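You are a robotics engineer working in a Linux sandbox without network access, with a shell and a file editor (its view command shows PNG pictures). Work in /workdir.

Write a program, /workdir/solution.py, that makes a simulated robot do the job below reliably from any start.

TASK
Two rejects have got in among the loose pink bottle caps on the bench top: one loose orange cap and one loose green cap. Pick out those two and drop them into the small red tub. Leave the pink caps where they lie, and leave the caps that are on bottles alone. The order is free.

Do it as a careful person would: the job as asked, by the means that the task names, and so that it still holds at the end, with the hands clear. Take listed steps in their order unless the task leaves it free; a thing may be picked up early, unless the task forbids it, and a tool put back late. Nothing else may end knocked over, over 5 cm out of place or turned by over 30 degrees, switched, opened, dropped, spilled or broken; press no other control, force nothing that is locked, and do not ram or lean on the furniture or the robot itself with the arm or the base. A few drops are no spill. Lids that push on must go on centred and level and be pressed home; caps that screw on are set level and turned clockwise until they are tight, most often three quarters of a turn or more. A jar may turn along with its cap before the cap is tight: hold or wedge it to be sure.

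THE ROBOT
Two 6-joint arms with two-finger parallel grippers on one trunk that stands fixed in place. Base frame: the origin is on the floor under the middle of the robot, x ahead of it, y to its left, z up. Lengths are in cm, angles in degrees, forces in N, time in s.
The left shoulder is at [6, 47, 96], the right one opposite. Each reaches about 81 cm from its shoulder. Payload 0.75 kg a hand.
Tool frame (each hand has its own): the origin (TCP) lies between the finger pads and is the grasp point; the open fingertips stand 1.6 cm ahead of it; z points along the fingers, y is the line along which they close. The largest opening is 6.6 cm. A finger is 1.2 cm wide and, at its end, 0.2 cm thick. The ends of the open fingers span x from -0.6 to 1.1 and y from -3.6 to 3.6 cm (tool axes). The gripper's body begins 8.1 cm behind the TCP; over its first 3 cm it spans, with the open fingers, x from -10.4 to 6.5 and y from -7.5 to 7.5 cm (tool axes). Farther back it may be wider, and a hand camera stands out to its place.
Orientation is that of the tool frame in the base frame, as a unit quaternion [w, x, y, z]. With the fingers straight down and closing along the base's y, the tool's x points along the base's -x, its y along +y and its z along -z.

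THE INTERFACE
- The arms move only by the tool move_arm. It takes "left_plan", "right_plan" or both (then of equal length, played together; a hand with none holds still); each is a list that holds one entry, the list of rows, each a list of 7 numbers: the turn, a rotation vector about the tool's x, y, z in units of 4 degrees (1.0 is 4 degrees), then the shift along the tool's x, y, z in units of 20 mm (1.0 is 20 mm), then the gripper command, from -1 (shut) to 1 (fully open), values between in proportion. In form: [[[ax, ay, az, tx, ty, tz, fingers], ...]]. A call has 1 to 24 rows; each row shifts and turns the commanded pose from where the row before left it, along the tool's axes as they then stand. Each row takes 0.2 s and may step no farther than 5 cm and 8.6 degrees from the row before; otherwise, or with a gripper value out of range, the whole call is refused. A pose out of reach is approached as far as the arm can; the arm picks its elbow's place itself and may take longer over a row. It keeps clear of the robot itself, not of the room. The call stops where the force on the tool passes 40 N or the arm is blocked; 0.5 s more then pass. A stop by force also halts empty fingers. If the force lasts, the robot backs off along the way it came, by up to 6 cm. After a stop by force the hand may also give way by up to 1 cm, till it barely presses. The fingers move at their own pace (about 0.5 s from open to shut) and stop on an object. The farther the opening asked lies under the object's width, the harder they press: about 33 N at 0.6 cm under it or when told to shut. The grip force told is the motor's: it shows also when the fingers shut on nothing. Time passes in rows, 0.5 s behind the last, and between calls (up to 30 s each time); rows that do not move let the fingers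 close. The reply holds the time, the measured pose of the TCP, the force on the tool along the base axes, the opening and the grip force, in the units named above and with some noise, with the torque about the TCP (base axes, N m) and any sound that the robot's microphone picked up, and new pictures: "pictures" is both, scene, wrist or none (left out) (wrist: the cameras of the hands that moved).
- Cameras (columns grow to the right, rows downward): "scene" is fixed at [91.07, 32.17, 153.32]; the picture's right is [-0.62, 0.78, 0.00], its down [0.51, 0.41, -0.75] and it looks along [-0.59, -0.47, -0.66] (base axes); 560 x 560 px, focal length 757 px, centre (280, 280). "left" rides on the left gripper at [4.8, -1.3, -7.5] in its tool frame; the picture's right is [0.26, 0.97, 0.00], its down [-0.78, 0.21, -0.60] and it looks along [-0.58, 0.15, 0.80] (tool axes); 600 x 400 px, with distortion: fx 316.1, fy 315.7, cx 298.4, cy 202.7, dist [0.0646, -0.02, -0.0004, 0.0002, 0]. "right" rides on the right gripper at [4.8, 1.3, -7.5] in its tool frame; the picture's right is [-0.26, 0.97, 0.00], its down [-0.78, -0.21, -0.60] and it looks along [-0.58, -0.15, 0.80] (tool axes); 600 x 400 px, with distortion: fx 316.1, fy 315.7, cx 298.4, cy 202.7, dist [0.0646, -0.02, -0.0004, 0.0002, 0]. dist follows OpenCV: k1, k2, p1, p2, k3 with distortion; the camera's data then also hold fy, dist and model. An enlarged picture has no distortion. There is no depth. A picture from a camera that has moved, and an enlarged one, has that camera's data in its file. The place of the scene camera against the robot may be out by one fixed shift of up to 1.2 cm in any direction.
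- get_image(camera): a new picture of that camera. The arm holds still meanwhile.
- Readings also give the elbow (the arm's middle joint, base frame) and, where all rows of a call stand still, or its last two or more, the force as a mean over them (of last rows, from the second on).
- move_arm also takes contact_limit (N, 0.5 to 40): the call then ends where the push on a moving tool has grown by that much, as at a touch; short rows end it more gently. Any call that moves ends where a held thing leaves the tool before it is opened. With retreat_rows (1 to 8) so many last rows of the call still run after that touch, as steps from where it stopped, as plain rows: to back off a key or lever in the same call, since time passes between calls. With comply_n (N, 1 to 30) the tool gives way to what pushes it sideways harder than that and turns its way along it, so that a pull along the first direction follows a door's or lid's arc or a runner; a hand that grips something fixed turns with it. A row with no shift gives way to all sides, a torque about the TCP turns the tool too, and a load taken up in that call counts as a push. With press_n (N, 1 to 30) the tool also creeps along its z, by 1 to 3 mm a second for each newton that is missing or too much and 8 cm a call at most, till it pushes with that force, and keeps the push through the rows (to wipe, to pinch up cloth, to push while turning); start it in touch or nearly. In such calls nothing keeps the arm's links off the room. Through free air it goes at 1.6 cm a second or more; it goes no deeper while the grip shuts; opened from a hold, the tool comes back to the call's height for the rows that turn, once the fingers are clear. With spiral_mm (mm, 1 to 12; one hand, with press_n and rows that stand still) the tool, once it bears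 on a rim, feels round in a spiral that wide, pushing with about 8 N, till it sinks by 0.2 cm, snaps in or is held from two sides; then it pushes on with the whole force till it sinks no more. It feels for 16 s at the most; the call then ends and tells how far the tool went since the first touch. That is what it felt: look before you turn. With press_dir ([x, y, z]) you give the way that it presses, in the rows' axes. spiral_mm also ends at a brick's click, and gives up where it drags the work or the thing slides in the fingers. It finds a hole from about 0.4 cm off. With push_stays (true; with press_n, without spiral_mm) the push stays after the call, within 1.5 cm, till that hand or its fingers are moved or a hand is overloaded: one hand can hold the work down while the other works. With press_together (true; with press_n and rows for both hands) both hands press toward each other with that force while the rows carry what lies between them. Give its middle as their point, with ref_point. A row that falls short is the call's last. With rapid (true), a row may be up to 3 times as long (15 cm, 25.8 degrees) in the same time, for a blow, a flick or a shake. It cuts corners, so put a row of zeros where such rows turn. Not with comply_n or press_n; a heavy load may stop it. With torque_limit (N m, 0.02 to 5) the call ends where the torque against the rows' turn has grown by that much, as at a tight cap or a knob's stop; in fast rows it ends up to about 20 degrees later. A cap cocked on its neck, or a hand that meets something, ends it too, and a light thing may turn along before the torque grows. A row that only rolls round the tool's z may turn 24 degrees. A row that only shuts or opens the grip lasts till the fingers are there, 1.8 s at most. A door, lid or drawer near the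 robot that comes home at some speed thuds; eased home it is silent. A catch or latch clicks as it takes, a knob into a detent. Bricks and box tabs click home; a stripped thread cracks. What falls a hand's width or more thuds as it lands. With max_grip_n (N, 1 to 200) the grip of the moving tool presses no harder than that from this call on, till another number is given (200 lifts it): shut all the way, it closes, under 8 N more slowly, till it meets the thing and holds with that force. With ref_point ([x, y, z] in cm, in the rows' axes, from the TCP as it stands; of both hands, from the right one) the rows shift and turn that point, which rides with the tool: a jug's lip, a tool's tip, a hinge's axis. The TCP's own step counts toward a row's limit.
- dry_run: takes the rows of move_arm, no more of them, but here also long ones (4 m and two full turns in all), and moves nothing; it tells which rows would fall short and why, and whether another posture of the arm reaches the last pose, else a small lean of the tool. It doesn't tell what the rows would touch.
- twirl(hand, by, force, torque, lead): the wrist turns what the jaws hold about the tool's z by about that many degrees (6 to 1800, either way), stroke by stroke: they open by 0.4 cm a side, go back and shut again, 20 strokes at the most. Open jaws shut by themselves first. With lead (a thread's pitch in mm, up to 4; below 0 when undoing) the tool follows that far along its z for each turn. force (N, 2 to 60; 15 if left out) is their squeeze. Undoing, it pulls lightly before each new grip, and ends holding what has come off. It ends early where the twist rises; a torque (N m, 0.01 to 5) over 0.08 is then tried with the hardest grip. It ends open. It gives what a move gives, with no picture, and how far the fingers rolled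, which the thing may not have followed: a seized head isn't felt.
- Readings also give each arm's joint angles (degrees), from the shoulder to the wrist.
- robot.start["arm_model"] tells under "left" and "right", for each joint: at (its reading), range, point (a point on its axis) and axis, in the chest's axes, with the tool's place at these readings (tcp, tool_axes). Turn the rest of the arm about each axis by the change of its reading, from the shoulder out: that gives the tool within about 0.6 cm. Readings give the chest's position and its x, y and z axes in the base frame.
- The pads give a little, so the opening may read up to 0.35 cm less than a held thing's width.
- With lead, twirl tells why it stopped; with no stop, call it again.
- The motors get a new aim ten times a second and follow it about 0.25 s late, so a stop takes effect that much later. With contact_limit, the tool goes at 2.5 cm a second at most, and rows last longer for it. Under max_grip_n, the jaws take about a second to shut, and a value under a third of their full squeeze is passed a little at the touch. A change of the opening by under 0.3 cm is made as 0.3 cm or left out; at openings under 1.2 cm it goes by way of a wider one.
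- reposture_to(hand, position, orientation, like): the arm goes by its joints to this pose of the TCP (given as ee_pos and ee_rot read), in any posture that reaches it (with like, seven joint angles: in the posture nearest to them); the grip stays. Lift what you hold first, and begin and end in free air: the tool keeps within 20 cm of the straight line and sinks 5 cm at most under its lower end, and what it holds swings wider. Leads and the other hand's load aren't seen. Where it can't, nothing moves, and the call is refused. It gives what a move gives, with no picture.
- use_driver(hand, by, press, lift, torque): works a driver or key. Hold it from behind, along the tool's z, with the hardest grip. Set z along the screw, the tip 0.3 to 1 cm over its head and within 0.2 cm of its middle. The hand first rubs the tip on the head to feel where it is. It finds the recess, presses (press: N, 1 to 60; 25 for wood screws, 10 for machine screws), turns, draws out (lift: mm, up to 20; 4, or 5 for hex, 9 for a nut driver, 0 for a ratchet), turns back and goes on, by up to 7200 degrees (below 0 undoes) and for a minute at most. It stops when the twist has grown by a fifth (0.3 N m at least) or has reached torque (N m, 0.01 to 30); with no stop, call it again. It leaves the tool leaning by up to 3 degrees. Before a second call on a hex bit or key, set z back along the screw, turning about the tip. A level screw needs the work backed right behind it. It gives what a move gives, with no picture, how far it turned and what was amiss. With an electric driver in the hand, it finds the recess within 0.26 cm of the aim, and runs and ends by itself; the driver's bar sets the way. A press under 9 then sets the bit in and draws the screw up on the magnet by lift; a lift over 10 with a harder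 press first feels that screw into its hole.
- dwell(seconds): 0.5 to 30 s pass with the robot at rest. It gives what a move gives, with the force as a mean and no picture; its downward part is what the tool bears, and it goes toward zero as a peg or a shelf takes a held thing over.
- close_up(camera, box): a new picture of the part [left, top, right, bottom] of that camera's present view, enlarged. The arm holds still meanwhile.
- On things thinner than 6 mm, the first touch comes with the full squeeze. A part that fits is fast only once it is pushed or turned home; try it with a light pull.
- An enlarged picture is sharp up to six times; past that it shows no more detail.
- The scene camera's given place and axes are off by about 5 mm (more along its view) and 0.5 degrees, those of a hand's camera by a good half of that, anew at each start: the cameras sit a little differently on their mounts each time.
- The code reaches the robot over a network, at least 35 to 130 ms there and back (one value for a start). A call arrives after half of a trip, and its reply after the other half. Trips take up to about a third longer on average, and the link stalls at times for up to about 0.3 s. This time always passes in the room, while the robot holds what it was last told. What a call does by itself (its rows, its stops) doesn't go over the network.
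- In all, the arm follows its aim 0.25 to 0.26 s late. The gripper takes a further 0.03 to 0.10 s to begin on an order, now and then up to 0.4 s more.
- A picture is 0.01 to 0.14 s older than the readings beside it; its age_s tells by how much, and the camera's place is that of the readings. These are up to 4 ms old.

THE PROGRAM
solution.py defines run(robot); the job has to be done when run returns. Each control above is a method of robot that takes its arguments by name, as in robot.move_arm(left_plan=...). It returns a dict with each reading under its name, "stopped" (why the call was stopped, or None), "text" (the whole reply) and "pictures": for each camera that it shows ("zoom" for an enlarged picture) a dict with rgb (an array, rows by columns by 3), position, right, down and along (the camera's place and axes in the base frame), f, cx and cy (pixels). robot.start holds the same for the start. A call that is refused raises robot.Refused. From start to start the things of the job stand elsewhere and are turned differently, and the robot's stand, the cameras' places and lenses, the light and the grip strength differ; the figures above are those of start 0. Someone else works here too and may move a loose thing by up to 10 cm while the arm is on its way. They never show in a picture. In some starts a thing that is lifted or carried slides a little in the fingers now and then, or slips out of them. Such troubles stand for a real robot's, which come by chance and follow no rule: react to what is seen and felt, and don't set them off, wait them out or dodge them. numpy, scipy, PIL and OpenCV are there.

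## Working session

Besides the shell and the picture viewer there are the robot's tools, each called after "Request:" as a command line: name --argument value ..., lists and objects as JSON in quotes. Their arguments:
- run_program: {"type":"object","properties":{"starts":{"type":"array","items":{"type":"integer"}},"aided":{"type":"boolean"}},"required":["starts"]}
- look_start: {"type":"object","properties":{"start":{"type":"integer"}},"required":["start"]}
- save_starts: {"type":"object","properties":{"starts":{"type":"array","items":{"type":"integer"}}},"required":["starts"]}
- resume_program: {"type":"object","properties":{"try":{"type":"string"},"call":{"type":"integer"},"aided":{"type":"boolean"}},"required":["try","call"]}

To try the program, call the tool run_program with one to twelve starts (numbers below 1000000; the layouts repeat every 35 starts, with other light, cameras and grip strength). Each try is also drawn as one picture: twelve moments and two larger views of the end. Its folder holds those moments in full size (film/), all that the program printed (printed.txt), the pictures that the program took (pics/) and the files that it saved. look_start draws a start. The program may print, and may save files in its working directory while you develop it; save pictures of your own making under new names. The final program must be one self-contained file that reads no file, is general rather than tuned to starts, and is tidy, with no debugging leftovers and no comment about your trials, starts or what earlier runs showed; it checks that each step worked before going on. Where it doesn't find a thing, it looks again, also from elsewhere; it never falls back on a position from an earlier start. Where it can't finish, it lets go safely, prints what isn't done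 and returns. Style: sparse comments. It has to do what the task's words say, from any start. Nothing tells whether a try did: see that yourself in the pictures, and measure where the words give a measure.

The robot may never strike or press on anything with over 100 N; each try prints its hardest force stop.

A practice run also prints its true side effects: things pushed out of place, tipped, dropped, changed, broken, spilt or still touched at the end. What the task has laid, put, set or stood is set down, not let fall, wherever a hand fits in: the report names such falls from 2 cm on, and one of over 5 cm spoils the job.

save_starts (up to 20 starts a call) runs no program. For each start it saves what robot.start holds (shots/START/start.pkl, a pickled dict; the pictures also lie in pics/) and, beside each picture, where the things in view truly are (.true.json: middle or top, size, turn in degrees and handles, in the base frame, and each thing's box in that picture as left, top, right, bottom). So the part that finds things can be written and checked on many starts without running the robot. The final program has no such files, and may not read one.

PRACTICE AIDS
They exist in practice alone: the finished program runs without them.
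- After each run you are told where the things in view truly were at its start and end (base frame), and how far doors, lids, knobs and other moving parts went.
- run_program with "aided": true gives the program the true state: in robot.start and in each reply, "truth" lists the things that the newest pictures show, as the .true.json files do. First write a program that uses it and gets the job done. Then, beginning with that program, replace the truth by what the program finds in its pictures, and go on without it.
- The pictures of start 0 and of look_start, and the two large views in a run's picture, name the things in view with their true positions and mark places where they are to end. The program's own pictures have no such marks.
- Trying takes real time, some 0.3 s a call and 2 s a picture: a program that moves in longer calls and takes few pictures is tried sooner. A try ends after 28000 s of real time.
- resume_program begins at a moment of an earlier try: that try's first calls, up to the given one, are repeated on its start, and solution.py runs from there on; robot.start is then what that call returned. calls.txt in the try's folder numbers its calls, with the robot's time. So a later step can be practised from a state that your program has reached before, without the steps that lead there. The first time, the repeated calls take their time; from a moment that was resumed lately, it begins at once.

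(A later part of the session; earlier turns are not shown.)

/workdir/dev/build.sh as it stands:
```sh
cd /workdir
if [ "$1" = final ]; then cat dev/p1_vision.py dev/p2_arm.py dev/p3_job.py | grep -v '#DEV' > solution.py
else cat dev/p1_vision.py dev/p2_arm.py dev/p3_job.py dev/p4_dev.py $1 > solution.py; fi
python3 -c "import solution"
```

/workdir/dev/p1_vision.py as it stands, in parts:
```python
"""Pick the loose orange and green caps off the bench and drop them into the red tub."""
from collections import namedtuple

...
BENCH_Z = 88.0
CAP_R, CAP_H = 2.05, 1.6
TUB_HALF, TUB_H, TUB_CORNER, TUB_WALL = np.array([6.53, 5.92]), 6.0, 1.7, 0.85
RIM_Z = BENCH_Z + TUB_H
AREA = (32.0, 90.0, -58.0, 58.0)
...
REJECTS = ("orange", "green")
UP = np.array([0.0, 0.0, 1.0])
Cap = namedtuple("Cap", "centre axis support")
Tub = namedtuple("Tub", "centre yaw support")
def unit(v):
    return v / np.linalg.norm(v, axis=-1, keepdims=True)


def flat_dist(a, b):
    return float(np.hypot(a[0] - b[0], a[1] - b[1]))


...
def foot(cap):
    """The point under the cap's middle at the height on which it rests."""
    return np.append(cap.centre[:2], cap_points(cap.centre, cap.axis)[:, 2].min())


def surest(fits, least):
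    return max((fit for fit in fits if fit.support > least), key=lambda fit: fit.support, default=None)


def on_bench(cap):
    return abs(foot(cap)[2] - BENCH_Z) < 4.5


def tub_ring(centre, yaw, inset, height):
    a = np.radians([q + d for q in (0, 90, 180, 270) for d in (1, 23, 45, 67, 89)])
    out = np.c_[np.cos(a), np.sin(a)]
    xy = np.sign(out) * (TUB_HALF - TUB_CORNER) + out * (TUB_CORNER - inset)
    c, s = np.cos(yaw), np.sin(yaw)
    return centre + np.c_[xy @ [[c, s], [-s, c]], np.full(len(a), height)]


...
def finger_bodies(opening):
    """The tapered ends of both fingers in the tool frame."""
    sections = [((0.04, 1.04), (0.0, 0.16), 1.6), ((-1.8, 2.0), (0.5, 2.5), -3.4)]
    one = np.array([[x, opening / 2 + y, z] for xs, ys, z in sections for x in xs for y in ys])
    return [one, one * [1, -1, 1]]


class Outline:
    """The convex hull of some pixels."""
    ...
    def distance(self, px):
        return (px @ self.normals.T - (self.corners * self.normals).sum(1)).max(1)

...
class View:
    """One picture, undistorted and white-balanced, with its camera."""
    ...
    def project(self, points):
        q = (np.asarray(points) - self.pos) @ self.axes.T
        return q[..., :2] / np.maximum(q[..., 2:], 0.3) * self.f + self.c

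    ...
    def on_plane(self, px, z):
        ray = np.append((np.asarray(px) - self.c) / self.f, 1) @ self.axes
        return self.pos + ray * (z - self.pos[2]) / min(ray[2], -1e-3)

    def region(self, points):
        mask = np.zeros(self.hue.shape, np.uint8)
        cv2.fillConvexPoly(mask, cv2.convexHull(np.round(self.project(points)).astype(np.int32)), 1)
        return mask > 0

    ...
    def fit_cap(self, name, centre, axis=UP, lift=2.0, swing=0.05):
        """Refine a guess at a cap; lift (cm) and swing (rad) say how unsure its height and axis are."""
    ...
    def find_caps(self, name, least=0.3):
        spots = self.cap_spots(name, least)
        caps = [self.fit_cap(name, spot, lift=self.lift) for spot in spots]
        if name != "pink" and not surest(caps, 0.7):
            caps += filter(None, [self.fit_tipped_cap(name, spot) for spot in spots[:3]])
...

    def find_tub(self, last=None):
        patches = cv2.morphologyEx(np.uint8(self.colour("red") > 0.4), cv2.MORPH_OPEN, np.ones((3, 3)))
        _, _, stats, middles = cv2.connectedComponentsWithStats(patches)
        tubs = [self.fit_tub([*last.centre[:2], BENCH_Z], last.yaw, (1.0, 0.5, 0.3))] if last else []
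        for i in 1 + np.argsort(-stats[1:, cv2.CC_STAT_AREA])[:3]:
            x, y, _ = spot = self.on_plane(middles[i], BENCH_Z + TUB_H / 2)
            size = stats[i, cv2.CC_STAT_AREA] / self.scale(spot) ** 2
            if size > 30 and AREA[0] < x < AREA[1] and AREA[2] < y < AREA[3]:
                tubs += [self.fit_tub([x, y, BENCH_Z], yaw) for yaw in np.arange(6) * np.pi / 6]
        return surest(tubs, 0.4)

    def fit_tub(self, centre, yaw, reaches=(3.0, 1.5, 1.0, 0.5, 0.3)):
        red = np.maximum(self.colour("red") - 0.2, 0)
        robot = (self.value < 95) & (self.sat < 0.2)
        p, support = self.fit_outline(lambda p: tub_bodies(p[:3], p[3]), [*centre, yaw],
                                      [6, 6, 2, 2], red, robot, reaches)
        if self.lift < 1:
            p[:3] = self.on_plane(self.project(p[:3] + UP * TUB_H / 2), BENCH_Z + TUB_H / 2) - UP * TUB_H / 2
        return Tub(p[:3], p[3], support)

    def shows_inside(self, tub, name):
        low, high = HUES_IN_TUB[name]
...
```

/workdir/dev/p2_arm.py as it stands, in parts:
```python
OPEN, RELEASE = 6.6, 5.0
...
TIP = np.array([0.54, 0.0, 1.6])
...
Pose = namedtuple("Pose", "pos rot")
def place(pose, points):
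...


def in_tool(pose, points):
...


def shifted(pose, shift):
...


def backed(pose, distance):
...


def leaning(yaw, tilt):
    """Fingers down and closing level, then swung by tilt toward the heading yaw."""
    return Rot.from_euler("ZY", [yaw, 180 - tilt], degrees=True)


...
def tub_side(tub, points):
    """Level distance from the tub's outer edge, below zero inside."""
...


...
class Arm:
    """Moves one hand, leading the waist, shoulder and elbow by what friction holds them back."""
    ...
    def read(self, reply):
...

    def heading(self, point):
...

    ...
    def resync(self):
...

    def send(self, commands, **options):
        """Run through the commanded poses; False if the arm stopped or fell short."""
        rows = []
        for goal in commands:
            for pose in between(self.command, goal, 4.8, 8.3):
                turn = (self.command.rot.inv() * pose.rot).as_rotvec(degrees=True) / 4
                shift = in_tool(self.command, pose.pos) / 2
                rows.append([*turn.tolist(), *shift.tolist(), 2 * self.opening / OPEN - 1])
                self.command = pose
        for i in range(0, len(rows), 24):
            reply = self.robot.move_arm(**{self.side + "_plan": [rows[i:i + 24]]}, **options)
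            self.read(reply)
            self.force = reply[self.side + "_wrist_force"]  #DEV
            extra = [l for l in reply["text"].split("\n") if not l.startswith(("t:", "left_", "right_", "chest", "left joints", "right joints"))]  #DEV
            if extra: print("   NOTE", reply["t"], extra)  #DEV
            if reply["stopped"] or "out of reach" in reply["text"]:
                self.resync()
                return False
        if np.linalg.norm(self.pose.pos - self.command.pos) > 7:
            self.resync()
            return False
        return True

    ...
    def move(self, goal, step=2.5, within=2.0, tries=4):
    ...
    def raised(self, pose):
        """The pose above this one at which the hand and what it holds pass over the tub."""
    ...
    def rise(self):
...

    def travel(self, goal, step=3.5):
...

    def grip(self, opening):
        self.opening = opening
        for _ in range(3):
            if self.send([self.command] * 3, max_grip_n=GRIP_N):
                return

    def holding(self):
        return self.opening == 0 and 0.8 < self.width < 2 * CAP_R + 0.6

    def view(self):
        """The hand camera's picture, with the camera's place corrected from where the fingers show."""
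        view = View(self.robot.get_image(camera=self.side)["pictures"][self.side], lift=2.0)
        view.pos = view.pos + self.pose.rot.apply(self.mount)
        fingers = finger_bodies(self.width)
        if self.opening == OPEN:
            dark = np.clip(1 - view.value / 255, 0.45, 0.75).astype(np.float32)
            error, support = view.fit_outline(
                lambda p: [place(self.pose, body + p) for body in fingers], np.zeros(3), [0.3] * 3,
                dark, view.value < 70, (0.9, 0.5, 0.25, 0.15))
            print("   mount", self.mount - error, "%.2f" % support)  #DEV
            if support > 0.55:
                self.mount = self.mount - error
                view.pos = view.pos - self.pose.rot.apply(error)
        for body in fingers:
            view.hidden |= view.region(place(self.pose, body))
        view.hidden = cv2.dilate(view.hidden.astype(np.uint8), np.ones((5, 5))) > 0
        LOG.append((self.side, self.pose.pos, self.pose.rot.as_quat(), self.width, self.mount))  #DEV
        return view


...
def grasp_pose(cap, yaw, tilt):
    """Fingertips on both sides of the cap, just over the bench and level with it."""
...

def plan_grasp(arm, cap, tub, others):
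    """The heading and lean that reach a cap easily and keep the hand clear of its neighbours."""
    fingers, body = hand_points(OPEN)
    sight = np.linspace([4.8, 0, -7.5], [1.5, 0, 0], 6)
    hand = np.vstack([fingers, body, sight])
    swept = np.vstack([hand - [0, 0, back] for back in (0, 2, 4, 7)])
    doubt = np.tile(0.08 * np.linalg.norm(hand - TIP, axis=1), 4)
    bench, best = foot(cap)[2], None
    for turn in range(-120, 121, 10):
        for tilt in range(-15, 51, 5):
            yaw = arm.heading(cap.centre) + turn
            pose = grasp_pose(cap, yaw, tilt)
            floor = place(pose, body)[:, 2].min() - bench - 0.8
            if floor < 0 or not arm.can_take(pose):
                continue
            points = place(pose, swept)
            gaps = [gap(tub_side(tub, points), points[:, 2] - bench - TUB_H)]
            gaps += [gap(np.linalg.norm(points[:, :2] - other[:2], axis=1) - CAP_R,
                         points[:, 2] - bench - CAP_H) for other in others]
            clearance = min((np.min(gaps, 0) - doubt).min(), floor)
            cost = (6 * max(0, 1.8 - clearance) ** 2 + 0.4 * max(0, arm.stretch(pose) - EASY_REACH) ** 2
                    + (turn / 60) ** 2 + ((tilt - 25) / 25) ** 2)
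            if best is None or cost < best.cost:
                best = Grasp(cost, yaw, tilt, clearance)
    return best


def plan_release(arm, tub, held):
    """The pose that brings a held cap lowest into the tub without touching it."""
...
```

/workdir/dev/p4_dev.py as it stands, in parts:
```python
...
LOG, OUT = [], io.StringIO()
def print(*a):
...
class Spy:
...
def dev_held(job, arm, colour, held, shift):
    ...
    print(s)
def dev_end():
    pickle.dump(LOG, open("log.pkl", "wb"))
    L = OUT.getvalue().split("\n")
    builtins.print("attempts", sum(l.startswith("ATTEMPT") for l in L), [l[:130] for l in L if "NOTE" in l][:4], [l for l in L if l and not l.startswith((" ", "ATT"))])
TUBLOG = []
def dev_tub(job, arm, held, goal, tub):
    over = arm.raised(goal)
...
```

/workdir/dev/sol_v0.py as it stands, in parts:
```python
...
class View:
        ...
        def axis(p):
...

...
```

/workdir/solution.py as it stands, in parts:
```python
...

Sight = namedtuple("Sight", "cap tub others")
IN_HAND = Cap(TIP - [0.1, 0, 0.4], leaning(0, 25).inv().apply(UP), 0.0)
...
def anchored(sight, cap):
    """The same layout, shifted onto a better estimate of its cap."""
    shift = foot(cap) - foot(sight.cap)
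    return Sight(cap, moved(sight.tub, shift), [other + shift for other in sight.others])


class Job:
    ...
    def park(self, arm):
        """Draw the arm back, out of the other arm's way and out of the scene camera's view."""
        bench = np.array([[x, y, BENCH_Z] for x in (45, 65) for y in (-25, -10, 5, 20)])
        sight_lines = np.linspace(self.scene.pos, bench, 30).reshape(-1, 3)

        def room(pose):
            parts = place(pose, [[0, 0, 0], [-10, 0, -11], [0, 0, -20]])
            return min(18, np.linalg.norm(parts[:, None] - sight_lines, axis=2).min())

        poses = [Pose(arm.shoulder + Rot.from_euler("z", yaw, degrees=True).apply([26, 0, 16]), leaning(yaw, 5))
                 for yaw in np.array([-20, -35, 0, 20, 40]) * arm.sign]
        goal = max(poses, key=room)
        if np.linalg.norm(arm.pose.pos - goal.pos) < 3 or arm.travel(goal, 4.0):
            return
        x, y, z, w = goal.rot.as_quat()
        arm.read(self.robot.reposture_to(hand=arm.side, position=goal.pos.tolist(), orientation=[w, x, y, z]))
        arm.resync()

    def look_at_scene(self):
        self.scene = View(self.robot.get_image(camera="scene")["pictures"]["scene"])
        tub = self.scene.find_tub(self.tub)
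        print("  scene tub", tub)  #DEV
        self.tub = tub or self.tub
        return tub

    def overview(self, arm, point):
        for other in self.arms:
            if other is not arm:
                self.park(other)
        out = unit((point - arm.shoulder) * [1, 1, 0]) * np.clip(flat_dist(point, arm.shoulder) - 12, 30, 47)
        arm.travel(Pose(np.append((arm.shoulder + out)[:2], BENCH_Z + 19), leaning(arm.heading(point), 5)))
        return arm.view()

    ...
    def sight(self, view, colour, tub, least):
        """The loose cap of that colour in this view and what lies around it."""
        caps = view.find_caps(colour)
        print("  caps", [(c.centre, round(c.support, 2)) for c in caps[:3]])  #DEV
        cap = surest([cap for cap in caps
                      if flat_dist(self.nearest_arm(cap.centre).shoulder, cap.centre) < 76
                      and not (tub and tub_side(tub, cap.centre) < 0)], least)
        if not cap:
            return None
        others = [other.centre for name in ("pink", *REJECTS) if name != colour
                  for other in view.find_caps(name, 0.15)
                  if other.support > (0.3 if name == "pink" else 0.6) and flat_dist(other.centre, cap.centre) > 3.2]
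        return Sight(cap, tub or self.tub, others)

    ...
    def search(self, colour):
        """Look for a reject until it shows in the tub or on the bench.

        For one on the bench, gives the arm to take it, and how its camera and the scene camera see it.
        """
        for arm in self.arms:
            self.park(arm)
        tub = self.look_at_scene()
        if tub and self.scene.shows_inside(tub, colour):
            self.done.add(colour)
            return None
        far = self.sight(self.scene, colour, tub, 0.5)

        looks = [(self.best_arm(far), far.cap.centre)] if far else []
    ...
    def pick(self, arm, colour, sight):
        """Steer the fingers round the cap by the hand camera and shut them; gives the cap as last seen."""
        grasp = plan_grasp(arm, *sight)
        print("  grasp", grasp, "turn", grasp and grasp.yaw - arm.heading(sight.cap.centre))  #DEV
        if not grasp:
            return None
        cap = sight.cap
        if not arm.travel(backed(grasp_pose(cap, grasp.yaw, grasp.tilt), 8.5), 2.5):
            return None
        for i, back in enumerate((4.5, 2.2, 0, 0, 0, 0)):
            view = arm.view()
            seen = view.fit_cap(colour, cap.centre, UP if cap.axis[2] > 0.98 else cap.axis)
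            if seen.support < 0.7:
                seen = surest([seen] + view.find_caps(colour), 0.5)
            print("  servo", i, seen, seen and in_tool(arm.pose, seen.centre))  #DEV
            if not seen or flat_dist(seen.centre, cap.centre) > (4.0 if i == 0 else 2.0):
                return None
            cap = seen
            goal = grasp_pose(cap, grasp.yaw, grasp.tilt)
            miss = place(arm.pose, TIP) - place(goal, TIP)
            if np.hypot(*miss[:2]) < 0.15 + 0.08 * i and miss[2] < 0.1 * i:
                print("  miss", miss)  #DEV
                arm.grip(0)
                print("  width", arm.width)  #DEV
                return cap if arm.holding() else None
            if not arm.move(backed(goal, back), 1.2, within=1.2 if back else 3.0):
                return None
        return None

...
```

```bash
cd /workdir && cp dev/p3_job.py dev/p3_old.py && cat > dev/p3_job.py <<'E'


Sight = namedtuple("Sight", "cap tub others")
IN_HAND = Cap(TIP - [0.1, 0, 0.4], leaning(0, 25).inv().apply(UP), 0.0)
CAMERAS_AGREE = 4.0


def moved(thing, shift):
    return thing._replace(centre=thing.centre + shift)


def anchored(sight, cap):
    """The same layout, shifted onto a better estimate of its cap."""
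    shift = foot(cap) - foot(sight.cap)
    return Sight(cap, sight.tub and moved(sight.tub, shift), [other + shift for other in sight.others])


class Job:
    def __init__(self, robot):
        self.robot = robot
        self.arms = [Arm(robot, "left"), Arm(robot, "right")]
        self.scene = View(robot.start["pictures"]["scene"])
        self.tub = self.scene.find_tub()
        self.done, self.handled, self.last_seen, self.tries = set(), set(), {}, Counter()

    def by_nearness(self, point):
        return sorted(self.arms, key=lambda arm: flat_dist(arm.shoulder, point))

    def park(self, arm):
        """Draw the arm back, out of the other arm's way and out of the scene camera's view."""
        bench = np.array([[x, y, BENCH_Z] for x in (45, 65) for y in (-25, -10, 5, 20)])
        sight_lines = np.linspace(self.scene.pos, bench, 30).reshape(-1, 3)

        def room(pose):
            parts = place(pose, [[0, 0, 0], [-10, 0, -11], [0, 0, -20]])
            return min(18, np.linalg.norm(parts[:, None] - sight_lines, axis=2).min())

        poses = [Pose(arm.shoulder + Rot.from_euler("z", yaw, degrees=True).apply([26, 0, 16]), leaning(yaw, 5))
                 for yaw in np.array([-20, -35, 0, 20, 40]) * arm.sign]
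        goal = max(poses, key=room)
        if np.linalg.norm(arm.pose.pos - goal.pos) > 3 and not arm.travel(goal, 4.0):
            arm.reposture(goal)

    def look_at_scene(self):
        self.scene = View(self.robot.get_image(camera="scene")["pictures"]["scene"])
        tub = self.scene.find_tub(self.tub)
        print("  scene tub", tub)  #DEV
        self.tub = tub or self.tub
        return tub

    def overview(self, arm, point):
        for other in self.arms:
            if other is not arm:
                self.park(other)
        out = unit((point - arm.shoulder) * [1, 1, 0]) * np.clip(flat_dist(point, arm.shoulder) - 12, 30, 47)
        arm.travel(Pose(np.append((arm.shoulder + out)[:2], BENCH_Z + 19), leaning(arm.heading(point), 5)))
        return arm.view()

    def sight(self, view, colour, tub, least):
        """The loose cap of that colour in this view and what lies around it."""
        caps = [view.grounded(cap) for cap in view.find_caps(colour)]
        print("  caps", [(c.centre, round(c.support, 2)) for c in caps[:3]])  #DEV
        cap = surest([cap for cap in caps
                      if flat_dist(self.by_nearness(cap.centre)[0].shoulder, cap.centre) < 76
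                      and not (tub and tub_side(tub, cap.centre) < 0)], least)
        if not cap:
            return None
        others = [view.grounded(other).centre for name in ("pink", *REJECTS) if name != colour
                  for other in view.find_caps(name, 0.15) if other.support > (0.3 if name == "pink" else 0.6)]
        return Sight(cap, tub, [other for other in others if flat_dist(other, cap.centre) > 3.2])

    def confirm(self, view, tub, colour):
        if tub and colour in self.handled and view.shows_inside(tub, colour):
            self.done.add(colour)
        return colour in self.done

    def best_arm(self, colour, sight, current=None):
        sight = sight._replace(tub=sight.tub or self.tub)

        def cost(arm):
            grasp, release = plan_grasp(arm, *sight), plan_release(arm, sight.tub, IN_HAND)
            print("  option", arm.side, grasp, release and release.cost)  #DEV
            return ((grasp.cost if grasp else 1000) + (release.cost if release else 30)
                    + 3 * self.tries[colour, arm.side] - 8 * (arm is current))

        return min(self.arms, key=cost) if sight.tub else self.by_nearness(sight.cap.centre)[0]

    def search(self, colour, everywhere):
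        """Look for a reject until it shows in the tub or on the bench.

        For one on the bench, gives the arm to take it, what that arm's camera sees,
        and the cap's place as the scene camera would tell it, if that is known.
        """
        for arm in self.arms:
            self.park(arm)
        tub = self.look_at_scene()
        far = self.sight(self.scene, colour, tub, 0.5)
        if far and far.cap.support > 0.8:
            self.done.discard(colour)
        elif self.confirm(self.scene, tub, colour):
            return None

        looks = [(self.best_arm(colour, far), far.cap.centre)] if far else []
        places = [self.last_seen[colour]] if colour in self.last_seen else []
        if self.tub and colour in self.handled:
            looks += [(arm, self.tub.centre) for arm in self.by_nearness(self.tub.centre)]
        if self.tub:
            places.append(self.tub.centre + 11 * unit((self.tub.centre - self.scene.pos) * [1, 1, 0]))
        looks += [(self.by_nearness(point)[0], point) for point in places]
        if everywhere:
            looks += [(arm, np.array([56, y * arm.sign, BENCH_Z]))
                      for arm in self.arms for y in (-14, 4, 20, 36)]

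        may_change_arm = True
        while looks:
            arm, point = looks.pop(0)
            view = self.overview(arm, point)
            seen = view.find_tub(tub)
            print("  overview", arm.side, point, seen)  #DEV
            self.tub = tub or seen or self.tub
            near = self.sight(view, colour, seen, 0.6)
            if self.confirm(view, seen, colour):
                return None
            if not near or not self.tub:
                continue
            self.last_seen[colour] = near.cap.centre
            if far and flat_dist(far.cap.centre, near.cap.centre) < CAMERAS_AGREE + 2:
                both, in_scene = anchored(far, near.cap), far.cap.centre
                near = Sight(near.cap, both.tub or seen or self.tub, near.others + both.others)
            else:
                in_scene = near.cap.centre + tub.centre - seen.centre if tub and seen else None
                near = near._replace(tub=seen or self.tub)
            if tub and seen and far: print("  rel check", near.cap.centre + tub.centre - seen.centre - far.cap.centre, "%.2f" % seen.support)  #DEV
            better = self.best_arm(colour, near, arm) if may_change_arm else arm
            if better is arm:
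                return arm, near, in_scene
            may_change_arm = False
            looks.insert(0, (better, near.cap.centre))
        return None

    def close_look(self, arm, colour, cap, within):
        """The cap as the hand camera now shows it, unless it has gone from its place."""
        view = arm.view()
        seen = view.fit_cap(colour, cap.centre, UP if lies_flat(cap) else cap.axis)
        if seen.support < 0.7:
            fits = [seen] + view.find_caps(colour)
            seen = surest([fit for fit in fits if flat_dist(fit.centre, cap.centre) < 12], 0.5)
        print("  servo", seen, seen and in_tool(arm.pose, seen.centre))  #DEV
        if not seen or flat_dist(seen.centre, cap.centre) > within:
            return None
        return seen

    def pick(self, arm, colour, cap, grasp):
        """Steer the fingers round the cap by the hand camera and shut them; gives the cap as last seen."""
        for i, back in enumerate((4.5, 2.2, 0, 0, 0), 1):
            if not arm.move(backed(grasp_pose(cap, grasp.yaw, grasp.tilt), back), 1.2, within=1.2 if back else 3):
                return None
            seen = self.close_look(arm, colour, cap, 1.5)
            if not seen:
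                return None
            if seen.support > min(0.8, cap.support - 0.1):
                cap = seen
            miss = place(arm.pose, TIP) - place(grasp_pose(cap, grasp.yaw, grasp.tilt), TIP)
            if np.hypot(*miss[:2]) < 0.15 + 0.08 * i and miss[2] < 0.1 * i:
                print("  miss", miss)  #DEV
                arm.grip(0)
                print("  width", arm.width)  #DEV
                return cap if arm.holding() else None
        return None

    def in_hand(self, arm, colour, held):
        seen = arm.view().fit_cap(colour, *carried(arm.pose, held)[:2], 0.5, 0.15)
        print("  held", in_tool(arm.pose, seen.centre), "%.2f" % seen.support, arm.width)  #DEV
        if seen.support < 0.5 or np.linalg.norm(in_tool(arm.pose, seen.centre) - TIP) > CAP_R:
            return held
        return Cap(in_tool(arm.pose, seen.centre), arm.pose.rot.inv().apply(seen.axis), seen.support)

    def deliver(self, arm, colour, held, tub, scene_shift):
        """Carry the cap into the tub's mouth and let go, if this arm gets it there."""
        goal = None
        for _ in range(5):
            seen = self.look_at_scene()
            dev_held(self, arm, colour, held, scene_shift)  #DEV
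            if goal:
                cap = carried(arm.pose, held)
                shown = self.scene.fit_cap(colour, cap.centre - scene_shift, cap.axis, 0.02, 0.1)
                if shown.support > 0.75:
                    scene_shift = cap.centre - shown.centre
            tub = moved(seen, scene_shift) if seen else tub
            release = plan_release(arm, tub, held)
            if not release:
                return
            before, goal = goal, release.pose
            if before and flat_dist(place(before, TIP), place(goal, TIP)) < 1.0:
                break
            arm.travel(arm.raised(goal), 2.0)
            if not arm.holding():
                return
            held = self.in_hand(arm, colour, held)
        if flat_dist(arm.pose.pos, goal.pos) < 4 and arm.move(shifted(goal, UP * 2), 1.2, within=0.8):
            arm.move(goal, 1.0, within=1.2)

        seen = self.look_at_scene()
        dev_held(self, arm, colour, held, scene_shift)  #DEV
        tub = moved(seen, scene_shift) if seen and seen.support > 0.7 else tub
        cap = carried(arm.pose, held)
        if arm.holding() and tub_side(tub, cap.centre) < -TUB_WALL - CAP_R and foot(cap)[2] < RIM_Z + 4:
            arm.grip(RELEASE)

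    def put_down(self, arm, held, sight):
        """Set the cap back on the bench, within the other arm's reach if there is room."""
        other = self.arms[arm is self.arms[0]]
        known = np.array([sight.cap.centre, *sight.others, *tub_ring(*sight.tub[:2], 0, 0)])
        spots = np.array([[x, y, foot(sight.cap)[2] + CAP_H / 2]
                          for x in np.arange(*AREA[:2]) for y in np.arange(*AREA[2:])])
        spots = spots[Outline(known[:, :2]).distance(spots[:, :2]) < 0]
        room = np.min([tub_side(sight.tub, spots)]
                      + [np.linalg.norm((spots - cap)[:, :2], axis=1) - CAP_R for cap in sight.others], 0)
        reach = np.max([np.linalg.norm((spots - each.shoulder)[:, :2], axis=1) for each in self.arms], 0)
        order = np.argsort(reach - np.minimum(room, 8))

        options = []
        for spot in [*spots[order[room[order] > 4.5]][:12:2], foot(sight.cap) + UP * CAP_H / 2]:
            mine, theirs = (plan_grasp(each, Cap(spot, UP, 1.0), *sight[1:]) for each in (arm, other))
            if mine:
                options.append((mine.cost + min(theirs.cost if theirs else 50, 50), spot, mine))
        print("  put down", options)  #DEV
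        for _, spot, grasp in sorted(options, key=lambda option: option[0])[:3]:
            rot = leaning(grasp.yaw, grasp.tilt)
            goal = Pose(spot - rot.apply(held.centre), rot)
            lowest = min(foot(carried(goal, held))[2], place(goal, np.vstack(finger_bodies(RELEASE)))[:, 2].min())
            goal = shifted(goal, UP * (spot[2] - CAP_H / 2 + 0.4 - lowest))
            if arm.travel(shifted(goal, UP * 2), 2.0) and arm.move(goal, 1.0, within=1.2):
                arm.grip(RELEASE)
            if not arm.holding():
                return

    def transfer(self, colour, arm, sight, in_scene):
        """One try at taking the cap to the tub."""
        grasp = plan_grasp(arm, *sight, (0, 0, 30, -30)[self.tries[colour, arm.side] % 4])
        print("  grasp", grasp, "turn", grasp and grasp.yaw - arm.heading(sight.cap.centre))  #DEV
        self.tries[colour, arm.side] += 1
        if not grasp or not arm.travel(backed(grasp_pose(sight.cap, grasp.yaw, grasp.tilt), 8.5), 2.5):
            return
        cap = self.close_look(arm, colour, sight.cap, CAMERAS_AGREE)
        if not cap:
            return
        if in_scene is not None:
            self.look_at_scene()
            fits = [fit for fit in self.scene.find_caps(colour) if flat_dist(fit.centre, cap.centre) < CAMERAS_AGREE]
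            print("  again", [(fit.centre - in_scene, fit.support) for fit in fits])  #DEV
            if surest(fits, 0.8):
                in_scene = fits[0].centre

        cap = self.pick(arm, colour, cap, grasp)
        if not cap:
            return
        self.handled.add(colour)
        taken_at, sight = arm.pose, anchored(sight, cap)
        held = Cap(in_tool(arm.pose, cap.centre) * [1, 0, 1], arm.pose.rot.inv().apply(cap.axis), 1.0)
        scene_shift = UP * (foot(cap)[2] - BENCH_Z)
        if in_scene is not None and flat_dist(cap.centre, in_scene) < CAMERAS_AGREE:
            scene_shift[:2] = (cap.centre - in_scene)[:2]
        if arm.rise():
            held = self.in_hand(arm, colour, held)
            self.deliver(arm, colour, held, sight.tub, scene_shift)
        if arm.holding():
            self.put_down(arm, held, sight._replace(tub=moved(self.tub, scene_shift)))
        if arm.holding():
            arm.travel(shifted(taken_at, UP * 0.3), 2.0)

    def remove(self, colour):
        """Try until the cap shows in the tub, can't be found, or the tries are used up."""
        for left in reversed(range(6)):
            print("ATTEMPT", colour)  #DEV
            found = self.search(colour, False)
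            if not found and colour not in self.done:
                found = self.search(colour, True)
            if not found or not left:
                return
            self.transfer(colour, *found)
            found[0].let_go()


def run(robot):
    np.set_printoptions(precision=2, suppress=True, legacy="1.25")  #DEV
    robot = Spy(robot)  #DEV
    job = Job(robot)
    for colour in 2 * REJECTS:
        job.remove(colour)
    for arm in job.arms:
        job.park(arm)
    for colour in REJECTS:
        if colour not in job.done:
            print(f"Not done: the {colour} cap was not seen in the red tub.")
    dev_end()  #DEV
E
python3 - <<'E'
p='dev/p1_vision.py'; s=open(p).read()
s=s.replace("from collections import namedtuple","from collections import Counter, namedtuple")
s=s.replace('''def on_bench(cap):''','''def lies_flat(cap):
    return cap.axis[2] > 0.98


def on_bench(cap):''')
s=s.replace('''    def region(self, points):''','''    def grounded(self, cap):
        """The cap slid along its line of sight until it rests on the bench."""
        return cap._replace(centre=self.on_plane(self.project(cap.centre), cap.centre[2] - foot(cap)[2] + BENCH_Z))

    def region(self, points):''')
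s=s.replace('''        if self.lift < 1:
            p[:3] = self.on_plane(self.project(p[:3] + UP * TUB_H / 2), BENCH_Z + TUB_H / 2) - UP * TUB_H / 2
        return Tub(p[:3], p[3], support)''','''        middle = self.on_plane(self.project(p[:3] + UP * TUB_H / 2), BENCH_Z + TUB_H / 2)
        return Tub(middle - UP * TUB_H / 2, p[3], support * (abs(p[2] - BENCH_Z) < 5))''')
s=s.replace('''                tubs += [self.fit_tub([x, y, BENCH_Z], yaw) for yaw in np.arange(6) * np.pi / 6]''','''                tubs += [self.fit_tub([x, y, BENCH_Z], yaw) for yaw in np.arange(6) * np.pi / 6]''')
s=s.replace('''tubs = [self.fit_tub([*last.centre[:2], BENCH_Z], last.yaw, (1.0, 0.5, 0.3))] if last else []''','''tubs = [self.fit_tub(last.centre, last.yaw, doubt) for doubt in (1.0, 3.0)] if last else []''')
s=s.replace('''def fit_tub(self, centre, yaw, reaches=(3.0, 1.5, 1.0, 0.5, 0.3)):''','''def fit_tub(self, centre, yaw, doubt=3.0):''')
s=s.replace('''[6, 6, 2, 2], red, robot, reaches)''','''[6, 6, 2, 2], red, robot, np.geomspace(doubt, 0.3, 5))''')
open(p,'w').write(s)
p='dev/p2_arm.py'; s=open(p).read()
s=s.replace('''def leaning(yaw, tilt):''','''def carried(pose, held):
    return Cap(place(pose, held.centre), pose.rot.apply(held.axis), held.support)


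def leaning(yaw, tilt):''')
s=s.replace('''    def grip(self, opening):''','''    def reposture(self, goal):
        x, y, z, w = goal.rot.as_quat().tolist()
        try:
            self.read(self.robot.reposture_to(hand=self.side, position=goal.pos.tolist(), orientation=[w, x, y, z]))
        except self.robot.Refused:
            return
        self.resync()

    def grip(self, opening):''')
s=s.replace('''    def holding(self):''','''    def let_go(self):
        if self.opening == 0:
            self.grip(RELEASE)
        self.rise()
        if self.opening != OPEN:
            self.grip(OPEN)

    def holding(self):''')
s=s.replace("def plan_grasp(arm, cap, tub, others):","def plan_grasp(arm, cap, tub, others, liked_turn=0):")
s=s.replace("+ (turn / 60) ** 2 + ((tilt","+ ((turn - liked_turn) / 60) ** 2 + ((tilt")
s=s.replace('''if not l.startswith(("t:",''','''if not l.startswith(("stops so far", "t:",''')
open(p,'w').write(s)
p='dev/p4_dev.py'; s=open(p).read()
s=s[:s.index("def dev_end")]+'''def dev_end():
    pickle.dump(LOG, open("log.pkl", "wb"))
    L = OUT.getvalue().split("\\n")
    builtins.print("grasps", sum(l.startswith("  grasp") for l in L), "looks", sum(l.startswith("  overview") for l in L), "Fmax", max(int(l.split()[-1]) for l in L if l.startswith("   move")), [l[3:150] for l in L if "NOTE" in l][:3], [l for l in L if l and not l.startswith((" ", "ATT"))])
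'''
open(p,'w').write(s)
E
sh dev/build.sh
```

```text
(no output)
```

Request:
run_program --starts '[83,80,7,37,41,50,1,17]' --aided true

```text
start 83: the program ran to its end; ended at 110 s after 77 calls; force stops 0; side effects: none; picture: runs/010_start83/film.png
truly, at the start (base frame, cm): spare cap middle [53.2, 3.5, 88.8], turned 46.0 degrees; cup middle [55.3, -12.0, 91.0], turned -10.0 degrees; spare cap middle [46.3, -24.7, 88.8], turned 116.0 degrees; spare cap middle [51.0, -33.0, 88.8], turned -90.0 degrees; spare cap middle [62.0, -27.0, 88.8], turned -90.0 degrees; bottle cap middle [75.0, 64.0, 97.3], turned 155.0 degrees; pill bottle middle [75.0, 64.0, 92.9], turned 155.0 degrees; spare cap middle [51.0, 13.0, 88.8], turned -90.0 degrees; spare cap middle [61.0, 4.0, 88.8], turned -90.0 degrees
truly, at the end (base frame, cm): spare cap middle [55.9, -14.9, 89.2], turned 44.0 degrees; cup middle [55.3, -12.0, 91.0], turned -10.0 degrees; spare cap middle [55.9, -12.1, 90.1], turned 147.0 degrees; spare cap middle [51.0, -33.0, 88.8], turned -90.0 degrees; spare cap middle [51.0, 13.0, 88.8], turned -90.0 degrees; spare cap middle [62.0, -27.0, 88.8], turned -90.0 degrees; spare cap middle [61.0, 15.0, 88.8], turned -90.0 degrees
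grasps 3 looks 3 Fmax 36 [] []

start 80: the program ran to its end; ended at 100 s after 72 calls; force stops 0; side effects: none; picture: runs/010_start80/film.png
truly, at the start (base frame, cm): spare cap middle [52.6, 16.5, 88.8], turned -107.0 degrees; cup middle [56.0, -0.9, 91.0], turned -88.0 degrees; spare cap middle [44.6, -4.9, 88.8], turned -104.0 degrees; spare cap middle [51.0, 23.0, 88.8], turned -90.0 degrees; spare cap middle [51.0, -23.0, 88.8], turned -90.0 degrees; spare cap middle [61.0, 14.0, 88.8], turned -90.0 degrees; spare cap middle [61.0, 25.0, 88.8], turned -90.0 degrees; spare cap middle [62.0, -17.0, 88.8], turned -90.0 degrees
truly, at the end (base frame, cm): spare cap middle [56.1, -4.2, 89.2], turned -140.0 degrees; cup middle [56.0, -0.9, 91.0], turned -88.0 degrees; spare cap middle [57.6, 0.6, 89.2], turned -117.0 degrees; spare cap middle [51.0, 23.0, 88.8], turned -90.0 degrees; spare cap middle [51.0, -23.0, 88.8], turned -90.0 degrees; spare cap middle [61.0, 25.0, 88.8], turned -90.0 degrees; spare cap middle [62.0, -17.0, 88.8], turned -90.0 degrees
grasps 3 looks 3 Fmax 24 [] []

start 7: the program ran to its end; ended at 103 s after 74 calls; force stops 0; side effects: none; picture: runs/010_start7/film.png
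truly, at the start (base frame, cm): spare cap middle [44.3, 15.9, 88.8], turned 170.0 degrees; cup middle [54.8, 1.5, 91.0], turned 67.0 degrees; spare cap middle [45.7, -11.1, 88.8], turned -26.0 degrees; spare cap middle [51.0, 23.0, 88.8], turned -90.0 degrees; spare cap middle [51.0, -23.0, 88.8], turned -90.0 degrees; spare cap middle [61.0, 14.0, 88.8], turned -90.0 degrees; spare cap middle [62.0, -17.0, 88.8], turned -90.0 degrees; spare cap middle [61.0, 25.0, 88.8], turned -90.0 degrees
truly, at the end (base frame, cm): spare cap middle [57.4, -0.4, 89.2], turned 178.0 degrees; cup middle [54.8, 1.5, 91.0], turned 67.0 degrees; spare cap middle [54.9, 1.7, 90.1], turned -35.0 degrees; spare cap middle [51.0, -23.0, 88.8], turned -90.0 degrees; spare cap middle [51.0, 23.0, 88.8], turned -90.0 degrees; spare cap middle [62.0, -17.0, 88.8], turned -90.0 degrees
grasps 3 looks 3 Fmax 25 [] []

start 37: the program ran to its end; ended at 93 s after 62 calls; force stops 0; side effects: none; picture: runs/010_start37/film.png
truly, at the start (base frame, cm): spare cap middle [64.1, 12.5, 88.8], turned 40.0 degrees; cup middle [60.1, -10.0, 91.0], turned 12.0 degrees; spare cap middle [68.5, -22.9, 88.8], turned 97.0 degrees; spare cap middle [61.0, -23.0, 88.8], turned -90.0 degrees
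truly, at the end (base frame, cm): spare cap middle [63.6, -12.3, 89.2], turned 25.0 degrees; cup middle [60.1, -10.0, 91.0], turned 12.0 degrees; spare cap middle [59.9, -9.3, 89.2], turned 102.0 degrees; spare cap middle [61.0, 23.0, 88.8], turned -90.0 degrees; spare cap middle [61.0, -23.0, 88.8], turned -90.0 degrees
grasps 2 looks 2 Fmax 29 [] []

start 41: the program ran to its end; ended at 85 s after 63 calls; force stops 0; side effects: none; picture: runs/010_start41/film.png
truly, at the start (base frame, cm): spare cap middle [54.1, 1.9, 88.8], turned 16.0 degrees; cup middle [58.0, -11.3, 91.0], turned 51.0 degrees; spare cap middle [44.8, -22.2, 88.8], turned -95.0 degrees; spare cap middle [51.0, -33.0, 88.8], turned -90.0 degrees; pill bottle middle [75.0, 46.0, 92.9], turned -40.0 degrees; bottle cap middle [75.0, 64.0, 97.3], turned 155.0 degrees; spare cap middle [62.0, -27.0, 88.8], turned -90.0 degrees; spare cap middle [51.0, 13.0, 88.8], turned -90.0 degrees; pill bottle middle [75.0, 64.0, 92.9], turned 155.0 degrees
truly, at the end (base frame, cm): spare cap middle [56.8, -12.2, 89.2], turned 138.0 degrees; cup middle [58.0, -11.3, 91.0], turned 51.0 degrees; spare cap middle [55.8, -9.4, 90.1], turned -153.0 degrees; spare cap middle [51.0, -33.0, 88.8], turned -90.0 degrees; spare cap middle [51.0, 13.0, 88.8], turned -90.0 degrees; spare cap middle [62.0, -27.0, 88.8], turned -90.0 degrees; spare cap middle [61.0, 15.0, 88.8], turned -90.0 degrees
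grasps 2 looks 2 Fmax 31 [] []

start 50: the program ran to its end; ended at 83 s after 63 calls; force stops 0; side effects: none; picture: runs/010_start50/film.png
truly, at the start (base frame, cm): spare cap middle [51.7, 6.0, 88.8], turned 132.0 degrees; cup middle [62.2, -6.5, 91.0], turned 38.0 degrees; spare cap middle [49.8, -14.8, 88.8], turned 110.0 degrees; spare cap middle [56.0, 18.0, 88.8], turned -90.0 degrees; spare cap middle [56.0, -28.0, 88.8], turned -90.0 degrees; spare cap middle [66.0, 9.0, 88.8], turned -90.0 degrees
truly, at the end (base frame, cm): spare cap middle [63.3, -6.6, 89.2], turned -63.0 degrees; cup middle [62.2, -6.5, 91.0], turned 38.0 degrees; spare cap middle [60.6, -5.4, 90.1], turned 150.0 degrees; spare cap middle [56.0, -28.0, 88.8], turned -90.0 degrees; spare cap middle [56.0, 18.0, 88.8], turned -90.0 degrees
grasps 2 looks 2 Fmax 34 [] []

start 1: the program ran to its end; ended at 102 s after 71 calls; force stops 0; side effects: none; picture: runs/010_start1/film.png
truly, at the start (base frame, cm): spare cap middle [57.1, 10.0, 88.8], turned -103.0 degrees; cup middle [58.3, -6.3, 91.0], turned -12.0 degrees; spare cap middle [51.6, -20.4, 88.8], turned -147.0 degrees; spare cap middle [56.0, -28.0, 88.8], turned -90.0 degrees; spare cap middle [67.0, -22.0, 88.8], turned -90.0 degrees
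truly, at the end (base frame, cm): spare cap middle [59.6, -9.8, 89.2], turned 173.0 degrees; cup middle [58.3, -6.3, 91.0], turned -12.0 degrees; spare cap middle [60.8, -4.3, 89.2], turned 41.0 degrees; spare cap middle [56.0, -28.0, 88.8], turned -90.0 degrees; spare cap middle [56.0, 18.0, 88.8], turned -90.0 degrees
grasps 3 looks 3 Fmax 32 [] []

start 17: the program ran to its end; ended at 81 s after 60 calls; force stops 0; side effects: none; picture: runs/010_start17/film.png
truly, at the start (base frame, cm): spare cap middle [55.1, 9.0, 88.8], turned -13.0 degrees; cup middle [62.0, -2.7, 91.0], turned -162.0 degrees; spare cap middle [65.4, -15.0, 88.8], turned -2.0 degrees; spare cap middle [61.0, -28.0, 88.8], turned -90.0 degrees; spare cap middle [61.0, 18.0, 88.8], turned -90.0 degrees
truly, at the end (base frame, cm): spare cap middle [65.5, -4.0, 89.2], turned 32.0 degrees; cup middle [62.0, -2.7, 91.0], turned -162.0 degrees; spare cap middle [61.3, -3.3, 89.2], turned -15.0 degrees; spare cap middle [61.0, -28.0, 88.8], turned -90.0 degrees; spare cap middle [61.0, 18.0, 88.8], turned -90.0 degrees
grasps 2 looks 2 Fmax 27 [] []
```

```bash
cd /workdir && for s in 83 80 1; do echo == $s; dev/lg 010_start$s 250 | grep -E "ATT|servo|held|HELD|rel check|again|grasp " | sed -E 's/at \[.*shift/shift/' | cut -c1-150; done
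```

```text
== 83
ATTEMPT orange
 rel check [-0.57 -0.76 -0.07] 0.56
 grasp Grasp(cost=0.04, yaw=-43.12, tilt=30, clearance=2.16) turn 0.0
 servo ([52.9 , 4.61, 87.79]) ([ 0.03, -0.02, 1. ]), 1.0) [-0.39 1.27 11.38]
 again [(([-0.11, -0.21, -0.16]), 0.93)]
 servo ([59.6 , -2.19, 87.44]) ([ 0.03, -0.05, 1. ]), 1.0) [-7.47 -0.39 10.48]
ATTEMPT orange
 rel check [-1.32 -0.11 0.04] 0.58
 grasp Grasp(cost=41.35, yaw=-53.65, tilt=45, clearance=-0.68) turn -10.0
 servo ([59.43, -2.31, 87.58]) ([ 0.02, -0.05, 1. ]), 1.0) [-0.63 1.74 12.52]
 again [(([-0. , -0.12, -0.08]), 0.98)]
 servo ([59.73, -2.19, 87.91]) ([ 0.03, -0.04, 1. ]), 0.92) [0.76 0.25 5.67]
 servo ([60.26, -2.55, 87.69]) ([ 0., -0., 1.]), 0.79) [0.37 0.17 4.08]
 servo ([60.09, -2.41, 87.92]) ([ 0.02, -0.04, 1. ]), 0.80) [ 0.31 -0.12 1.6 ]
 servo ([59.92, -2.6 , 87.85]) ([-0. , -0.03, 1. ]), 0.78) [ 0.65 -0.05 1.38]
 held [ 0.55 -0.01 1.27] 0.85 4.0
 HELD left shift [-0.79 -0.68 -1.02] c2-pred [-0.03 -1.01 -0. ] sup 0.51 true-arm [-0.38 -0.57 0.99] relerr [ 0.03 -0.2 -0.03]
 held [0.79 0.08 0.95] 0.98 4.0
 HELD left shift [-0.79 -0.68 -1.02] c2-pred [-0.73 -1.24 -0. ] sup 0.51 true-arm [-0.89 -1.04 1.18] relerr [-0.47 -0.63 0.15]
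 HELD left shift [-0.79 -0.68 -1.02] c2-pred [-1.45 -1.31 -0. ] sup 0.43 true-arm [-1.08 -1.18 1.25] relerr [-0.63 -0.78 0.23]
ATTEMPT orange
ATTEMPT green
 rel check [-2.6 -2.37 -1.31] 1.00
 grasp Grasp(cost=0.0, yaw=28.31, tilt=25, clearance=2.58) turn 0.0
 servo ([ 46.34, -24.62, 88.55]) ([ 0. , -0.02, 1. ]), 0.97) [ 0.51 0.78 10.33]
 again [(([-0.94, -1.99, -1.4 ]), 0.71)]
 servo ([ 46.2 , -24.68, 88.59]) ([ 0.02, -0.01, 1. ]), 0.94) [ 0.6 -0.12 5.59]
 servo ([ 46.16, -24.69, 88.65]) ([ 0.01, -0.01, 1. ]), 0.90) [ 0.66 -0.01 3.34]
 servo ([ 46.03, -24.71, 88.61]) ([-0.07, -0.04, 1. ]), 0.73) [ 0.65 -0.08 1.26]
 held [ 0.47 -0.03 1.24] 1.00 4.0
 HELD right shift [-0. -0. -0.17] c2-pred [-1.28 -4.14 -0. ] sup 0.56 true-arm [ 0.06 -0. 0.18] relerr [1.24 1.03 0.01]
 held [ 0.42 -0.05 1.21] 0.78 4.0
 HELD right shift [-0. -0. -0.17] c2-pred [ 1.41 1.27 -0. ] sup 0.92 true-arm [-0.03 -0.06 0.19] relerr [1.17 1.04 0.02]
 held [ 0.39 -0.06 1.27] 0.88 4.0
 HELD right shift [-1.41 -1.27 -0.17] c2-pred [-0.09 -0.14 -0. ] sup 0.98 true-arm [-0.08 -0.08 0.29] relerr [-0.27 -0.22 0.11]
 HELD right shift [-1.33 -1.13 -0.17] c2-pred [ 0.14 0.6 -0. ] sup 0.24 true-arm [ 0.01 -0.13 0.12] relerr [-0.1 -0.07 -0.05]
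ATTEMPT green
ATTEMPT orange
ATTEMPT green
== 80
ATTEMPT orange
 grasp Grasp(cost=0.06, yaw=-45.03, tilt=20, clearance=1.82) turn -10.0
 servo ([52.12, 16.07, 89.05]) ([0.03, 0.07, 1. ]), 0.86) [0.55 1.06 9.3 ]
 again [(([-0.1 , -0.16, -0.18]), 0.95)]
 servo ([54.14, 9.54, 89.86]) ([0.01, 0.04, 1. ]), 0.96) [-4.89 -3.17 7.6 ]
ATTEMPT orange
 rel check [-0.48 1.02 -0.06] 0.43
 grasp Grasp(cost=4.92, yaw=-49.54, tilt=45, clearance=0.95) turn -10.0
 servo ([54.77, 9.81, 89.38]) ([0.01, 0.05, 1. ]), 0.95) [0.76 2.14 9.04]
 again [(([-0.06, -0.12, -0.13]), 1.0)]
 servo ([55. , 10.03, 89.38]) ([-0. , 0.03, 1. ]), 0.90) [0.73 0.38 5.76]
 servo ([55.06, 9.98, 89.26]) ([-0.03, 0.01, 1. ]), 0.92) [0.65 0.13 3.69]
 servo ([55.06, 10.05, 89.08]) ([-0.07, -0.04, 1. ]), 0.82) [0.88 0.11 1.4 ]
 held [0.83 0. 1.12] 0.81 4.07
 HELD left shift [-1.71 0.72 0.12] c2-pred [ 0.02 -0.77 -0. ] sup 0.35 true-arm [-0.22 -0.67 -0.49] relerr [ 0.09 0.04 -0.38]
 held [ 0.67 -0.02 1.38] 0.58 4.07
 HELD left shift [-1.71 0.72 0.12] c2-pred [ 0.37 1.23 -0. ] sup 0.48 true-arm [-0.48 -0.54 -0.36] relerr [-0.21 0.14 -0.24]
 HELD left shift [-1.71 0.72 0.12] c2-pred [-1.51 -1.33 0. ] sup 0.24 true-arm [-0.45 -0.42 -0.34] relerr [-0.15 0.29 -0.22]
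ATTEMPT orange
ATTEMPT green
 rel check [-1.58 -0.67 -0.07] 0.82
 grasp Grasp(cost=0.02, yaw=38.34, tilt=25, clearance=1.84) turn -10.0
 servo ([44.05, -4.16, 89.24]) ([-0.01, -0.06, 1. ]), 1.0) [ 1.32 -0.09 9.14]
 again [(([-0.26, -0.23, -0.17]), 0.46)]
 servo ([44.14, -4.39, 89.21]) ([ 0. , -0.05, 1. ]), 0.89) [ 0.54 -0.27 5.67]
 servo ([44.14, -4.48, 89.19]) ([ 0.02, -0.06, 1. ]), 0.89) [ 0.9 -0.11 3.54]
 servo ([43.92, -4.7 , 89.11]) ([-0.1 , -0.11, 0.99]), 0.75) [ 0.83 -0.07 1.17]
 held [0.67 0.02 1.16] 0.41 4.0
 HELD right shift [-3.03 -0.18 0.28] c2-pred [-2.18 -2.7 0. ] sup 0.18 true-arm [ 0.42 -0.29 -0.44] relerr [-0.58 -0.45 -0.16]
 held [-0.55 -0.21 2.32] 0.89 4.0
 HELD right shift [-3.03 -0.18 0.28] c2-pred [-1.58 -0.41 -0. ] sup 0.94 true-arm [-1.03 -0.78 -0.61] relerr [-2.05 -0.95 -0.34]
 HELD right shift [-1.45 0.23 0.28] c2-pred [-0. 0.1 -0. ] sup 0.79 true-arm [-1.09 -0.93 -0.8 ] relerr [-0.53 -0.69 -0.52]
ATTEMPT green
ATTEMPT orange
ATTEMPT green
== 1
ATTEMPT orange
 rel check [ 0.22 -0.5 0.02] 0.60
 grasp Grasp(cost=0.22, yaw=-45.23, tilt=30, clearance=1.81) turn -10.0
 servo ([57.06, 9.9 , 88.43]) ([-0.04, -0.03, 1. ]), 0.97) [ 0.77 -0.89 10.06]
 again [(([-0.01, -0. , -0.02]), 1.0)]
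 servo ([56.91, 9.6 , 88.58]) ([-0.04, -0.03, 1. ]), 0.93) [ 0.36 -0.08 5.48]
 servo ([56.86, 9.54, 88.61]) ([-0.05, -0.02, 1. ]), 0.91) [ 0.39 -0.14 3.39]
 servo ([56.76, 9.49, 88.59]) ([-0.06, -0.01, 1. ]), 0.88) [ 0.52 -0.06 1.22]
 held [0.81 0.02 1.18] 1.00 4.0
 HELD left shift [ 0.66 0.8 -0.33] c2-pred [-0.17 -0.27 -0. ] sup 0.81 true-arm [0.14 0.26 0.17] relerr [-0.4 -0.48 -0.15]
 held [0.74 0.05 1.32] 0.96 4.0
 HELD left shift [ 0.66 0.8 -0.33] c2-pred [ 0.1 0.05 -0. ] sup 0.32 true-arm [0.71 1.05 0.34] relerr [0.17 0.31 0.02]
 HELD left shift [ 0.66 0.8 -0.33] c2-pred [ 0.09 0.29 -0. ] sup 0.38 true-arm [0.75 1.17 0.33] relerr [0.22 0.44 0. ]
ATTEMPT orange
ATTEMPT green
 rel check [-0.58 0.33 0.02] 0.75
 grasp Grasp(cost=0.0, yaw=29.94, tilt=25, clearance=2.26) turn 0.0
 servo ([ 51.51, -20.81, 88.35]) ([0. , 0.03, 1. ]), 0.90) [ 0.25 0.01 10.42]
 again [(([-0.02, -0.02, -0.03]), 1.0)]
 servo ([ 57.46, -20.88, 88.5 ]) ([0.01, 0.02, 1. ]), 1.0) [-4.35 -3.12 7.63]
ATTEMPT green
 grasp Grasp(cost=0.0, yaw=25.32, tilt=25, clearance=2.17) turn 0.0
 servo ([ 60.67, -21.13, 88.3 ]) ([0. , 0.04, 1. ]), 0.97) [ 0.5 -0.14 10.42]
 again [(([ 0.01, -0.02, -0.02]), 1.0)]
 servo ([ 60.61, -21.09, 88.51]) ([0.01, 0.04, 1. ]), 0.97) [0.51 0.12 5.72]
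 servo ([ 60.62, -21.04, 88.5 ]) ([0.01, 0.03, 1. ]), 0.98) [0.54 0.06 3.48]
 servo ([ 60.7 , -20.97, 88.48]) ([0. , 0.02, 1. ]), 0.97) [ 0.49 -0.02 1.22]
 held [ 0.66 -0.04 1.23] 1.00 4.0
 HELD right shift [ 0.95 1.32 -0.36] c2-pred [ 0.04 0.11 -0. ] sup 0.97
 held [ 0.54 -0.18 1.4 ] 0.76 4.0
 HELD right shift [ 0.95 1.32 -0.36] c2-pred [0. 0. 0.] sup 0.00
 HELD right shift [ 0.95 1.32 -0.36] c2-pred [-0.77 -0.41 -0. ] sup 0.41
ATTEMPT green
ATTEMPT orange
ATTEMPT green
```

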